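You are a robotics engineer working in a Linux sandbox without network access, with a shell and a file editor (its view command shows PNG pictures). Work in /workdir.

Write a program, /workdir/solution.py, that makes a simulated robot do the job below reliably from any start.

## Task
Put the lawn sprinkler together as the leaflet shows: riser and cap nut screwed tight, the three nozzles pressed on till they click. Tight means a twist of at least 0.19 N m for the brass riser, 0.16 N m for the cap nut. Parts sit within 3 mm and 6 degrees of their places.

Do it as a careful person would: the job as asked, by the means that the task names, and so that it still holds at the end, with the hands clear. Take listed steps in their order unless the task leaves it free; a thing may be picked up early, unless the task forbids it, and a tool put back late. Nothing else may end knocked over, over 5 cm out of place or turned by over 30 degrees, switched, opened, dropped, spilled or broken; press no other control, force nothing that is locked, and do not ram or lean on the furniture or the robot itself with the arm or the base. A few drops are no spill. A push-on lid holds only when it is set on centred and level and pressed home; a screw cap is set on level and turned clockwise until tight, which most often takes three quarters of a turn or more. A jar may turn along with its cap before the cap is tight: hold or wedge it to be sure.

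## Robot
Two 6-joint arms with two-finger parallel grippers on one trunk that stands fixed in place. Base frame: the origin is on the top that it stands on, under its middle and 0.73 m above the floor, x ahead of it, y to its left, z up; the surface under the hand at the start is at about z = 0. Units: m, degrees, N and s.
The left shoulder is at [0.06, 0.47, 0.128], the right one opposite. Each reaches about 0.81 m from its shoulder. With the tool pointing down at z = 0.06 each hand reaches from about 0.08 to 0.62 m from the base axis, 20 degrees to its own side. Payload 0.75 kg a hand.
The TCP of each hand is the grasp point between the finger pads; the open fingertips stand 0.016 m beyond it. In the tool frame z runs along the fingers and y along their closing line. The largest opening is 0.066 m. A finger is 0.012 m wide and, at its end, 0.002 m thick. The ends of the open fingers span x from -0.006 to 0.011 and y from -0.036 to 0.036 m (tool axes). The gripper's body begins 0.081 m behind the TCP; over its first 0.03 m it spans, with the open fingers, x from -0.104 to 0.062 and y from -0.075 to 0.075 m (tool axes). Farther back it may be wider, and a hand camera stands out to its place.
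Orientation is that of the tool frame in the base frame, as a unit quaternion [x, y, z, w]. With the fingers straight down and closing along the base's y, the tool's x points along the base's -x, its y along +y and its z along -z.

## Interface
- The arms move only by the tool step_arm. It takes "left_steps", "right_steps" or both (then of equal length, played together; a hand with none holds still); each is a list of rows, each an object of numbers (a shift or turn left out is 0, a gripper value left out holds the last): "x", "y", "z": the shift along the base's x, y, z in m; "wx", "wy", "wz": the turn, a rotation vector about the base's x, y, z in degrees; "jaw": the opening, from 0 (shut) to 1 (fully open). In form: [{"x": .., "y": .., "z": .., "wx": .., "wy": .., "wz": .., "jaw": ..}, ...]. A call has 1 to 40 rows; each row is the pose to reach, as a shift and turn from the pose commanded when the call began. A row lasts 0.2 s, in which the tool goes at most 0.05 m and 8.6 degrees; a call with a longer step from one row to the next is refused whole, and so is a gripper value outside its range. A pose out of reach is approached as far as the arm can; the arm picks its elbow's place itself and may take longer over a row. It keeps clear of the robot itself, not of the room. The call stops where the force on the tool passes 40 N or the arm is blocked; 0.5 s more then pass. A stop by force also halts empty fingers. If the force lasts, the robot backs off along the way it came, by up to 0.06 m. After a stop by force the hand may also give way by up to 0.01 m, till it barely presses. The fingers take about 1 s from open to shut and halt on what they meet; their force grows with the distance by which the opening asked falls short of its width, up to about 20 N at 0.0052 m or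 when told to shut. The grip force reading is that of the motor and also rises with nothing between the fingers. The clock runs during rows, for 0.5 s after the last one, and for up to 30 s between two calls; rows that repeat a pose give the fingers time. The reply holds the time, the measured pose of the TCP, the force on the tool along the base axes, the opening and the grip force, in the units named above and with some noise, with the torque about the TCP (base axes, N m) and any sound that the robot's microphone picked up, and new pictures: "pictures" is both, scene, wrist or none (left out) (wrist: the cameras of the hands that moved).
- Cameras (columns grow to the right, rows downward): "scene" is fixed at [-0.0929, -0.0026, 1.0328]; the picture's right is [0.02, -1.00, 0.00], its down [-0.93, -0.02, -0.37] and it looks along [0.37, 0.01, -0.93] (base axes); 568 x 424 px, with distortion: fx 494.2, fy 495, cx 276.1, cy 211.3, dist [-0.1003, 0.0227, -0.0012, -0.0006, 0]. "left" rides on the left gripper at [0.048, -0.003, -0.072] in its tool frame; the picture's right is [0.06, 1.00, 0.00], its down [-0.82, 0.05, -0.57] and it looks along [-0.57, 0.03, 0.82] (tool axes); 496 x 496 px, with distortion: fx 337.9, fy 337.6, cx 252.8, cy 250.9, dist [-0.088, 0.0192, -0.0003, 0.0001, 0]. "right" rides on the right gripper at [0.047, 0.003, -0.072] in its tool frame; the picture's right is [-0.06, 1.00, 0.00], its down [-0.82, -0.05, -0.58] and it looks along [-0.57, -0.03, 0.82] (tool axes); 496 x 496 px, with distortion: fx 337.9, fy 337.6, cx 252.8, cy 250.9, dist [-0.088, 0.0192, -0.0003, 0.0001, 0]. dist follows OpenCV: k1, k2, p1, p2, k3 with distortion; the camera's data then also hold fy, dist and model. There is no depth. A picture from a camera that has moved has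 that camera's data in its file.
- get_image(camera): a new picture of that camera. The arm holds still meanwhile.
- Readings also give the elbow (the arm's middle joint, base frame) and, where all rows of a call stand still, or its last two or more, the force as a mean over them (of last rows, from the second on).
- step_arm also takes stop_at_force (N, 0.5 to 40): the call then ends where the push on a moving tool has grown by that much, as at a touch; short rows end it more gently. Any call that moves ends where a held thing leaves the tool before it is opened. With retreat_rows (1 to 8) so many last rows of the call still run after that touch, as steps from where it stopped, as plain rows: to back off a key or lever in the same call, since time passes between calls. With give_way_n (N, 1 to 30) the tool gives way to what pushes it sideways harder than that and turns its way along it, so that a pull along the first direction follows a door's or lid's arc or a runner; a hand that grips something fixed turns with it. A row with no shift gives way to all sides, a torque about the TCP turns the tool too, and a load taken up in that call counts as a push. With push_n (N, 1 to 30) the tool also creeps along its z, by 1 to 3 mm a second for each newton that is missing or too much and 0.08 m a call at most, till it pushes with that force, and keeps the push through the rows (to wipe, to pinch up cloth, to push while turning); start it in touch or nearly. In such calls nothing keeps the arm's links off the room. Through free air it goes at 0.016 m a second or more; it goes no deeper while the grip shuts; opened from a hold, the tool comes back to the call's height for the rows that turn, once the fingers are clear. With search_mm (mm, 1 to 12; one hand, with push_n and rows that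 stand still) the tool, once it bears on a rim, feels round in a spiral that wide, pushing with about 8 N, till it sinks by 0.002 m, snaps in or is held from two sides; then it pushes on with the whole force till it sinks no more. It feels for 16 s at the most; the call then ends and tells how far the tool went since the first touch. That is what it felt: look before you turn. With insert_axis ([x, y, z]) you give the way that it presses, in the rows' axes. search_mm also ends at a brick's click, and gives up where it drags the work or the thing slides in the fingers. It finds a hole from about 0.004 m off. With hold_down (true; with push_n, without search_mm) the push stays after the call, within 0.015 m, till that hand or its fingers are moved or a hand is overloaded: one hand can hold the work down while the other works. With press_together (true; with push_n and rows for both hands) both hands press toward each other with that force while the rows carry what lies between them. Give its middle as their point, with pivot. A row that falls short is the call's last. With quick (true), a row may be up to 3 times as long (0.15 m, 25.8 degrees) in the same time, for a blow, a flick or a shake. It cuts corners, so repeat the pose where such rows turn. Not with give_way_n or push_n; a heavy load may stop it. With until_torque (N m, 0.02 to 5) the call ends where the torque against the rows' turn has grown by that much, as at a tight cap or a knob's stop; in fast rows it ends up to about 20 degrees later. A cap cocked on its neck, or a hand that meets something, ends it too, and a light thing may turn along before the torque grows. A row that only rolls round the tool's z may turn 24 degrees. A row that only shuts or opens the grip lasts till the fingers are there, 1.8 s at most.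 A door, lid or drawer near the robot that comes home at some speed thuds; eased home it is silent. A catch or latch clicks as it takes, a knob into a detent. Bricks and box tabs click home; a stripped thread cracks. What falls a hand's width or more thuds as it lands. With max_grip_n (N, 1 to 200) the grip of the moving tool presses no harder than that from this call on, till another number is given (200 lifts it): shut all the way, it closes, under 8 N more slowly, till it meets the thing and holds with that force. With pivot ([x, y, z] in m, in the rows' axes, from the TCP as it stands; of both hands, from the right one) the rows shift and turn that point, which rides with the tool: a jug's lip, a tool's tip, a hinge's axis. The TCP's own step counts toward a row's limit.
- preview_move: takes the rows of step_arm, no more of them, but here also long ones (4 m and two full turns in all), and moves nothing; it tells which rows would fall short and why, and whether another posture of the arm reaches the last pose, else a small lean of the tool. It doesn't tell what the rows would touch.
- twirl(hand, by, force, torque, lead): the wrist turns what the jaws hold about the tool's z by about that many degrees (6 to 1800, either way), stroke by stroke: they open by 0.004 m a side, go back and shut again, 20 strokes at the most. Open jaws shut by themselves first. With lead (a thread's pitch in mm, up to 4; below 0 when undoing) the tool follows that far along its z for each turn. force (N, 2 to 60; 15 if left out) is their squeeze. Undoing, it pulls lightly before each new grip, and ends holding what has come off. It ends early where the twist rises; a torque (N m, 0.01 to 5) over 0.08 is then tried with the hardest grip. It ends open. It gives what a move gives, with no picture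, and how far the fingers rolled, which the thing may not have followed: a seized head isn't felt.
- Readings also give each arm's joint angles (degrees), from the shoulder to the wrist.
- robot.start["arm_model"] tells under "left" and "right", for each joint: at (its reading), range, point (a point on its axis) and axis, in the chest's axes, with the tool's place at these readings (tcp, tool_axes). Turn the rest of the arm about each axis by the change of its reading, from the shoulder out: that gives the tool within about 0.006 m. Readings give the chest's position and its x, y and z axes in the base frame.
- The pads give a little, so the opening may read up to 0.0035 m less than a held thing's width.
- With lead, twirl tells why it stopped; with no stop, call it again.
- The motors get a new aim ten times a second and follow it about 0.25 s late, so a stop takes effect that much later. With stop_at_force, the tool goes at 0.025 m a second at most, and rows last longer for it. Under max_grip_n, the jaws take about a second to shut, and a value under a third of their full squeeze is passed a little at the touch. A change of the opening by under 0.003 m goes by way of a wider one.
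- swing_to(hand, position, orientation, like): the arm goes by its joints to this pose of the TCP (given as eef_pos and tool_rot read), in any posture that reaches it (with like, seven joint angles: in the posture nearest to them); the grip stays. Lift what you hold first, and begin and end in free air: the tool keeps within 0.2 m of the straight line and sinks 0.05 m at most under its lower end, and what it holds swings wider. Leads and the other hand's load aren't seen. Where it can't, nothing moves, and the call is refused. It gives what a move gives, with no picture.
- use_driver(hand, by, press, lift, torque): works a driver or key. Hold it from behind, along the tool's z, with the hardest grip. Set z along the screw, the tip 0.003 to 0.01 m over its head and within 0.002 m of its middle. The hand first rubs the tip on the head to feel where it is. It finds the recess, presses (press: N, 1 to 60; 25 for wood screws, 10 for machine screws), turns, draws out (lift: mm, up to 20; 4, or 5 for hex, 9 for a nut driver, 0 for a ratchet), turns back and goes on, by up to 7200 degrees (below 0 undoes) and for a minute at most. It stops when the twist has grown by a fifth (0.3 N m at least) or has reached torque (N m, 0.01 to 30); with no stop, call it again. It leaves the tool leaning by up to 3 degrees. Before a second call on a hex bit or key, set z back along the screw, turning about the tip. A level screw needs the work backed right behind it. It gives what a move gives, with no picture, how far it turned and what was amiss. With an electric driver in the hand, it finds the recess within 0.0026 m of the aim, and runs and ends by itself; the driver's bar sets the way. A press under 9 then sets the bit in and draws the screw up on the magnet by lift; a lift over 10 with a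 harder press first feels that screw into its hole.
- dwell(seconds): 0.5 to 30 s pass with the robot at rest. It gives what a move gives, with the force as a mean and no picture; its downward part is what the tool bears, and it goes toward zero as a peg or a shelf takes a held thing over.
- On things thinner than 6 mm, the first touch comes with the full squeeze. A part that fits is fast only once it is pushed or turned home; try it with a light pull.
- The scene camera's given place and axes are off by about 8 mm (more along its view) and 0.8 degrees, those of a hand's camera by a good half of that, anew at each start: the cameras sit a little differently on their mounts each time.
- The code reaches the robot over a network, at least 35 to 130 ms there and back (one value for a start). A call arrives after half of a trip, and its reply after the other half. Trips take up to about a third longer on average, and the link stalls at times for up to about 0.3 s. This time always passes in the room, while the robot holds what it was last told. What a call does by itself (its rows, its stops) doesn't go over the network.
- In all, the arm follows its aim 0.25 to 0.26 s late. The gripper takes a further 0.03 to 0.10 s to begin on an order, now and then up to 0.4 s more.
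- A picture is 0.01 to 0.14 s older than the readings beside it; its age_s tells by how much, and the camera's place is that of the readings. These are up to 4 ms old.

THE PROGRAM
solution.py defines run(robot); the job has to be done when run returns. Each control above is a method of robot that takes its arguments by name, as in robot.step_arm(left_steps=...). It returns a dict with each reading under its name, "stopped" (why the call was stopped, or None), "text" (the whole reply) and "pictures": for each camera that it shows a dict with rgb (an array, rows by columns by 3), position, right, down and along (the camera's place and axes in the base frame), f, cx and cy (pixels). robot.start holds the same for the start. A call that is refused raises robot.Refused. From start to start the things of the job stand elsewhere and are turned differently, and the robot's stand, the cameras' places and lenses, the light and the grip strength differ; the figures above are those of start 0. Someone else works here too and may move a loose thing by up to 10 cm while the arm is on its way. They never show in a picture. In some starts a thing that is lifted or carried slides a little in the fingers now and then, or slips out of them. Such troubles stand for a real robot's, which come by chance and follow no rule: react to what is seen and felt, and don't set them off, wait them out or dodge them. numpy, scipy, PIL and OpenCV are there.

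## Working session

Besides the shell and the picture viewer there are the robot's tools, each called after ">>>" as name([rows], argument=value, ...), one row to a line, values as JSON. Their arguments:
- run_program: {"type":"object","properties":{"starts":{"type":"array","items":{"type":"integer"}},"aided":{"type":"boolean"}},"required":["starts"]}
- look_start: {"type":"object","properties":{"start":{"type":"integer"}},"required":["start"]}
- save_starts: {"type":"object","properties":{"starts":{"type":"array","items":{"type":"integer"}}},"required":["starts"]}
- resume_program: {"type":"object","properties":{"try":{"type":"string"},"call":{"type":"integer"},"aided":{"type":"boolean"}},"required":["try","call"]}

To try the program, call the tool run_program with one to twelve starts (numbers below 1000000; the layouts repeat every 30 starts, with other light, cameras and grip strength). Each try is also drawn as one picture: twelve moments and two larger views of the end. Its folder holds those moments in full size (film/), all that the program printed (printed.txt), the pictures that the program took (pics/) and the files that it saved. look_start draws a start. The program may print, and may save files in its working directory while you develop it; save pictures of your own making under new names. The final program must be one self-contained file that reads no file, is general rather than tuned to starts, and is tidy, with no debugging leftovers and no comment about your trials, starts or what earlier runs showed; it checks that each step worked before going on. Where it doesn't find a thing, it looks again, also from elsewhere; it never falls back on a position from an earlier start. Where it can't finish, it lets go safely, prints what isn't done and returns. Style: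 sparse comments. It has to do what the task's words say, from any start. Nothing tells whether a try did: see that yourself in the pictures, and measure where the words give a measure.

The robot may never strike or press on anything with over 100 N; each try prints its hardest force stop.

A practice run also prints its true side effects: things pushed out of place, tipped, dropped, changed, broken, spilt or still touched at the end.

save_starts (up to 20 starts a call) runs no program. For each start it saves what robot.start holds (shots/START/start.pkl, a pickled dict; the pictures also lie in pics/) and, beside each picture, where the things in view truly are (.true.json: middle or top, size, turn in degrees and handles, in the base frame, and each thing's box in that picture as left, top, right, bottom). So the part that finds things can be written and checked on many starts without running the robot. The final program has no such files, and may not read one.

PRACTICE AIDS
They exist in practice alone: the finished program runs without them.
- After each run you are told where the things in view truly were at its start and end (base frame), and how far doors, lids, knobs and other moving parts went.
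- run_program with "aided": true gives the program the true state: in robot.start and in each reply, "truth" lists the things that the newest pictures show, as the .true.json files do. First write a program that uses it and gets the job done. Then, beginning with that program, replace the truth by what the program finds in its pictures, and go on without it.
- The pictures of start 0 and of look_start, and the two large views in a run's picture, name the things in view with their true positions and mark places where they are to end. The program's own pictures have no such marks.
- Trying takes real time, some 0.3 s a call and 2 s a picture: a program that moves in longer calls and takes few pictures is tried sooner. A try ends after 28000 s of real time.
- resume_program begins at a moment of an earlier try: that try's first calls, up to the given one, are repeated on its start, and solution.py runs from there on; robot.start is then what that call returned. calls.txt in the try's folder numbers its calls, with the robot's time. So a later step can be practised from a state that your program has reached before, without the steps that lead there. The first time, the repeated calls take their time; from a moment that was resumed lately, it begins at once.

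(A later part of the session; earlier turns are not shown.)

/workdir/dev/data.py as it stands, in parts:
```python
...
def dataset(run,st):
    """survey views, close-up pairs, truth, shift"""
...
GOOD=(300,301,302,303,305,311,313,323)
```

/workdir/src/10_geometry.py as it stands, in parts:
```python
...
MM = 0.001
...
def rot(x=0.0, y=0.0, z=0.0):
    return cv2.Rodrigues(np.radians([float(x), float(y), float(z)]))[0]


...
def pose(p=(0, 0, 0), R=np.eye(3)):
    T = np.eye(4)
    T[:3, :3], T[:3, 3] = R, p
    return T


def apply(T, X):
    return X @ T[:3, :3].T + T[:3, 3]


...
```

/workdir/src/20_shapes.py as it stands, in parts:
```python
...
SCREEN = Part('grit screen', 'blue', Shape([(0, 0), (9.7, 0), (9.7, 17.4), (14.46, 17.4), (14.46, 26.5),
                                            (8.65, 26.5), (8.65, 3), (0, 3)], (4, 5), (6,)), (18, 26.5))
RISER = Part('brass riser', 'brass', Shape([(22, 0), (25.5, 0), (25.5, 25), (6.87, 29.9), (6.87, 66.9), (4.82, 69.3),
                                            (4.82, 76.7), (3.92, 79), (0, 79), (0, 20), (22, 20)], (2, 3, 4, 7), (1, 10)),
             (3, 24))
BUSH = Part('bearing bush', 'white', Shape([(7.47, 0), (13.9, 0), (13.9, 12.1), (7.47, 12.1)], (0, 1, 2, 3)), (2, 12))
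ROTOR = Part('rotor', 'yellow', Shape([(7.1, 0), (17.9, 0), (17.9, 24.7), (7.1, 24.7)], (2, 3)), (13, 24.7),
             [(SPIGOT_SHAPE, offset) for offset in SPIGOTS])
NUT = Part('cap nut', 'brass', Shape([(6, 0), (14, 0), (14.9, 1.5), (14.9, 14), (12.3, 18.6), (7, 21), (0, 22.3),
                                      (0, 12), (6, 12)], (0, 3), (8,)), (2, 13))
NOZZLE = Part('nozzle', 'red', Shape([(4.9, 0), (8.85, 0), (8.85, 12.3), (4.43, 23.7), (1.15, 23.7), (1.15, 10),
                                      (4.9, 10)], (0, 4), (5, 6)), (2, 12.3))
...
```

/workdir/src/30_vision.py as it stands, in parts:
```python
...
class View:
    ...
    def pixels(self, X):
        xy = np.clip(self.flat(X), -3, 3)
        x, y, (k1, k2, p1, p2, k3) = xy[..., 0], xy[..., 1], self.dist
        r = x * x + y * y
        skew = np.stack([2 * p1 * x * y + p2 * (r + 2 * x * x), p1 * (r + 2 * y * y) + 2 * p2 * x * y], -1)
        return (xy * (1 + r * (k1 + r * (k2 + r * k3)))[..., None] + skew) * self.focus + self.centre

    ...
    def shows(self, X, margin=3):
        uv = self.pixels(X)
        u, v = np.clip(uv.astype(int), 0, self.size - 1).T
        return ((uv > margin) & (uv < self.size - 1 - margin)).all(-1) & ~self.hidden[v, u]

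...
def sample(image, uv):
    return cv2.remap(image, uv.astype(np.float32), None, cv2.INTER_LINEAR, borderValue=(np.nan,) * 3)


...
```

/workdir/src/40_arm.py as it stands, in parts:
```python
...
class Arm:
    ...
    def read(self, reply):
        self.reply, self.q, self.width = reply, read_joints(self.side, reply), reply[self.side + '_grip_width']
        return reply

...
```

View /workdir/view/a.png

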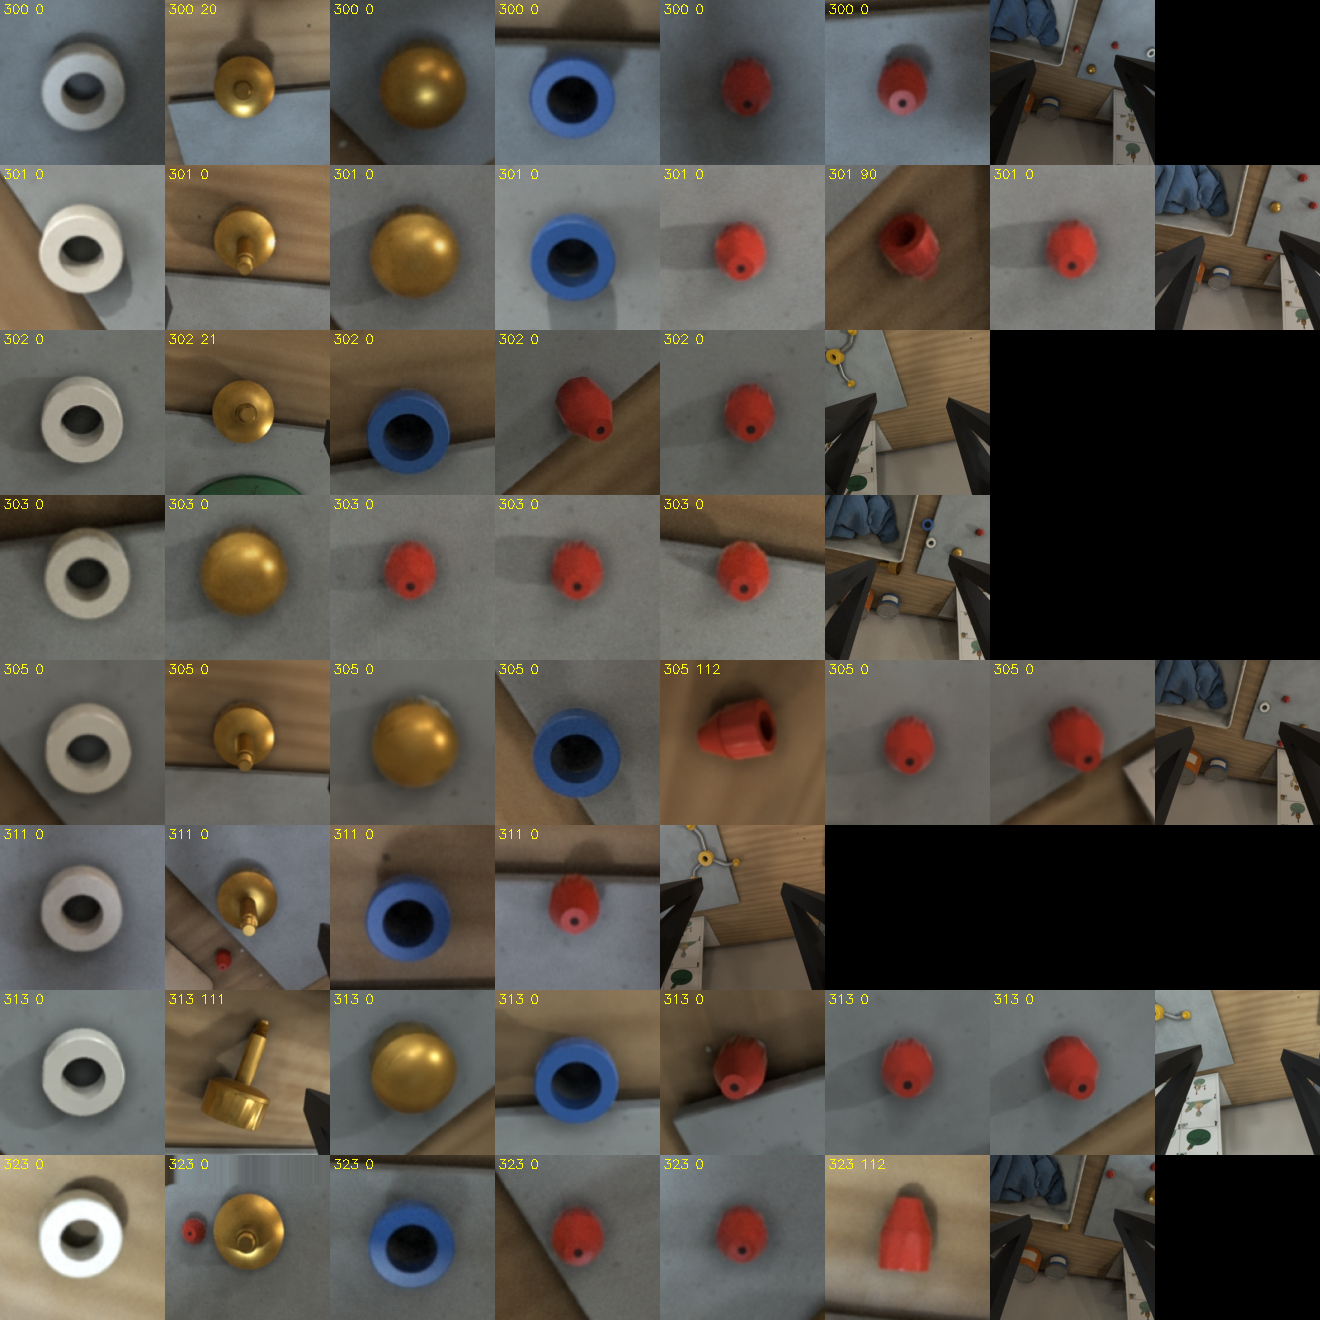

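```bash
cd /workdir; cat > /tmp/m.py <<'E'
exec(open('/workdir/dev/data.py').read())
np.set_printoptions(precision=2)
def ch(P): return np.c_[P[:,0]-P[:,1],P[:,1]-P[:,2],P.mean(1)]
A={}
for st in GOOD:
    D=dataset('021',st); c=D['centre']; W={}
    for v in D['V']:
        G=c+np.array([[x,y,0] for x in np.linspace(-.12,.12,13) for y in np.linspace(-.33,.33,30) if np.hypot(x,y)>.11]); G=G[v.shows(G)]
        if len(G)>40: W.setdefault(v.arm.side,[]).append(np.median(sample(v.log,v.pixels(G)[None])[0],0))
    print(st,{k:(np.median(ch(np.array(w)),0),np.ptp(ch(np.array(w)),axis=0)) for k,w in W.items()})
    W={k:np.median(w,0) for k,w in W.items()}
    for v in D['V']:
        G=c+np.array([[x,y,-.012] for x in np.linspace(-.25,-.16,6) for y in np.linspace(-.3,.3,30)]); G=G[v.shows(G)]
        if len(G)>40: A.setdefault('wood',[]).append(ch(sample(v.log,v.pixels(G)[None])[0]-W[v.arm.side]))
    for part,vs,t in D['close']:
        if t['tilt']: continue
        T=pose(np.r_[t['centre'][:2],t['foot_top_z'][0]]+D['shift']); r={SCREEN:(12,26.5),RISER:(17,27),BUSH:(10.7,12),NUT:(8,20),NOZZLE:(6,19)}.get(part)
        if part is ROTOR: T[:3,3]+=rot(z=t['yaw']-44)@[-.003,-.0155,0]; r=(12.5,24.7)
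        for v in vs:
            G=apply(T,np.array([[r[0]*np.cos(a),r[0]*np.sin(a),r[1]] for a in np.arange(0,6.28,.1)])*MM); A.setdefault(part.name,[]).append(ch(sample(v.log,v.pixels(G)[None])[0]-W[v.arm.side]))
for k,a in A.items():
    m=np.array([np.nanmedian(x,0) for x in a]); a=np.vstack(a); print(k,'pix',np.nanpercentile(a,[5,50,95],axis=0).T.round(2).tolist(),'med range',np.nanmin(m,0),np.nanmax(m,0))
print([ (t['name'],t.get('size'),t.get('foot_top_z')) for t in D['L'][0][2]['truth'] if t['name'] in('washing basket','blue t-shirt','leaflet','grey work board','sprinkler foot')])
E
python3 /tmp/m.py
```

```text
300 {'right': (array([-0.08, -0.04,  4.87], dtype=float32), array([0.03, 0.03, 0.15], dtype=float32)), 'left': (array([-0.08, -0.05,  4.8 ], dtype=float32), array([0.03, 0.02, 0.2 ], dtype=float32))}
301 {'right': (array([-0.  ,  0.03,  4.96], dtype=float32), array([0.01, 0.01, 0.28], dtype=float32)), 'left': (array([-0.02,  0.01,  4.91], dtype=float32), array([0.01, 0.01, 0.23], dtype=float32))}
302 {'left': (array([-0.02,  0.04,  4.65], dtype=float32), array([0.01, 0.01, 0.25], dtype=float32)), 'right': (array([-0.01,  0.04,  4.8 ], dtype=float32), array([0.01, 0.01, 0.29], dtype=float32))}
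303 {'right': (array([-0.  ,  0.06,  4.93], dtype=float32), array([0.02, 0.01, 0.16], dtype=float32)), 'left': (array([-0.03,  0.04,  4.89], dtype=float32), array([0.01, 0.02, 0.15], dtype=float32))}
305 {'right': (array([0.01, 0.05, 4.83], dtype=float32), array([0.01, 0.02, 0.21], dtype=float32)), 'left': (array([0.02, 0.06, 4.6 ], dtype=float32), array([0.02, 0.02, 0.14], dtype=float32))}
311 {'left': (array([-0.03, -0.01,  4.75], dtype=float32), array([0.03, 0.06, 0.16], dtype=float32)), 'right': (array([-0.01, -0.03,  4.88], dtype=float32), array([0.04, 0.03, 0.16], dtype=float32))}
313 {'left': (array([-0.06, -0.  ,  4.88], dtype=float32), array([0.01, 0.02, 0.2 ], dtype=float32)), 'right': (array([-0.05,  0.01,  4.98], dtype=float32), array([0.01, 0.01, 0.21], dtype=float32))}
323 {'right': (array([0.  , 0.06, 4.72], dtype=float32), array([0.02, 0.03, 0.18], dtype=float32)), 'left': (array([0.01, 0.07, 4.58], dtype=float32), array([0.02, 0.01, 0.26], dtype=float32))}
wood pix [[0.11, 0.2, 0.24], [0.19, 0.27, 0.32], [-0.44, -0.09, 0.3]] med range [ 0.1   0.18 -0.39] [0.23 0.31 0.36]
cap nut pix [[0.2, 0.29, 0.37], [0.57, 0.69, 0.79], [-0.81, -0.5, 0.17]] med range [ 0.27  0.66 -0.7 ] [ 0.35  0.76 -0.19]
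nozzle pix [[0.12, 0.85, 1.05], [-0.01, 0.13, 0.28], [-1.04, -0.59, -0.19]] med range [ 0.51  0.05 -0.94] [ 1.    0.2  -0.35]
bearing bush pix [[-0.02, 0.04, 0.05], [-0.06, 0.05, 0.07], [0.09, 0.27, 0.86]] med range [-0.02 -0.06  0.13] [0.05 0.07 0.86]
grit screen pix [[-0.49, -0.39, 0.02], [-0.54, -0.47, -0.1], [-0.61, -0.33, -0.1]] med range [-0.47 -0.52 -0.55] [-0.04 -0.12 -0.17]
rotor pix [[0.19, 0.27, 0.31], [0.51, 1.03, 1.15], [-0.38, -0.06, 0.08]] med range [ 0.26  0.69 -0.21] [0.3  1.14 0.06]
brass riser pix [[0.17, 0.27, 0.32], [0.55, 0.66, 0.73], [-0.71, -0.3, 0.16]] med range [ 0.22  0.61 -0.53] [ 0.31  0.7  -0.16]
[('sprinkler foot', [0.164, 0.202, 0.044], [0.012, 0.056]), ('grey work board', [0.7, 0.28, 0.012], [0.0, 0.012]), ('leaflet', [0.42, 0.193, 0.265], [0.0, 0.265]), ('washing basket', [0.3, 0.23, 0.085], [0.0, 0.085]), ('blue t-shirt', None, None)]
```

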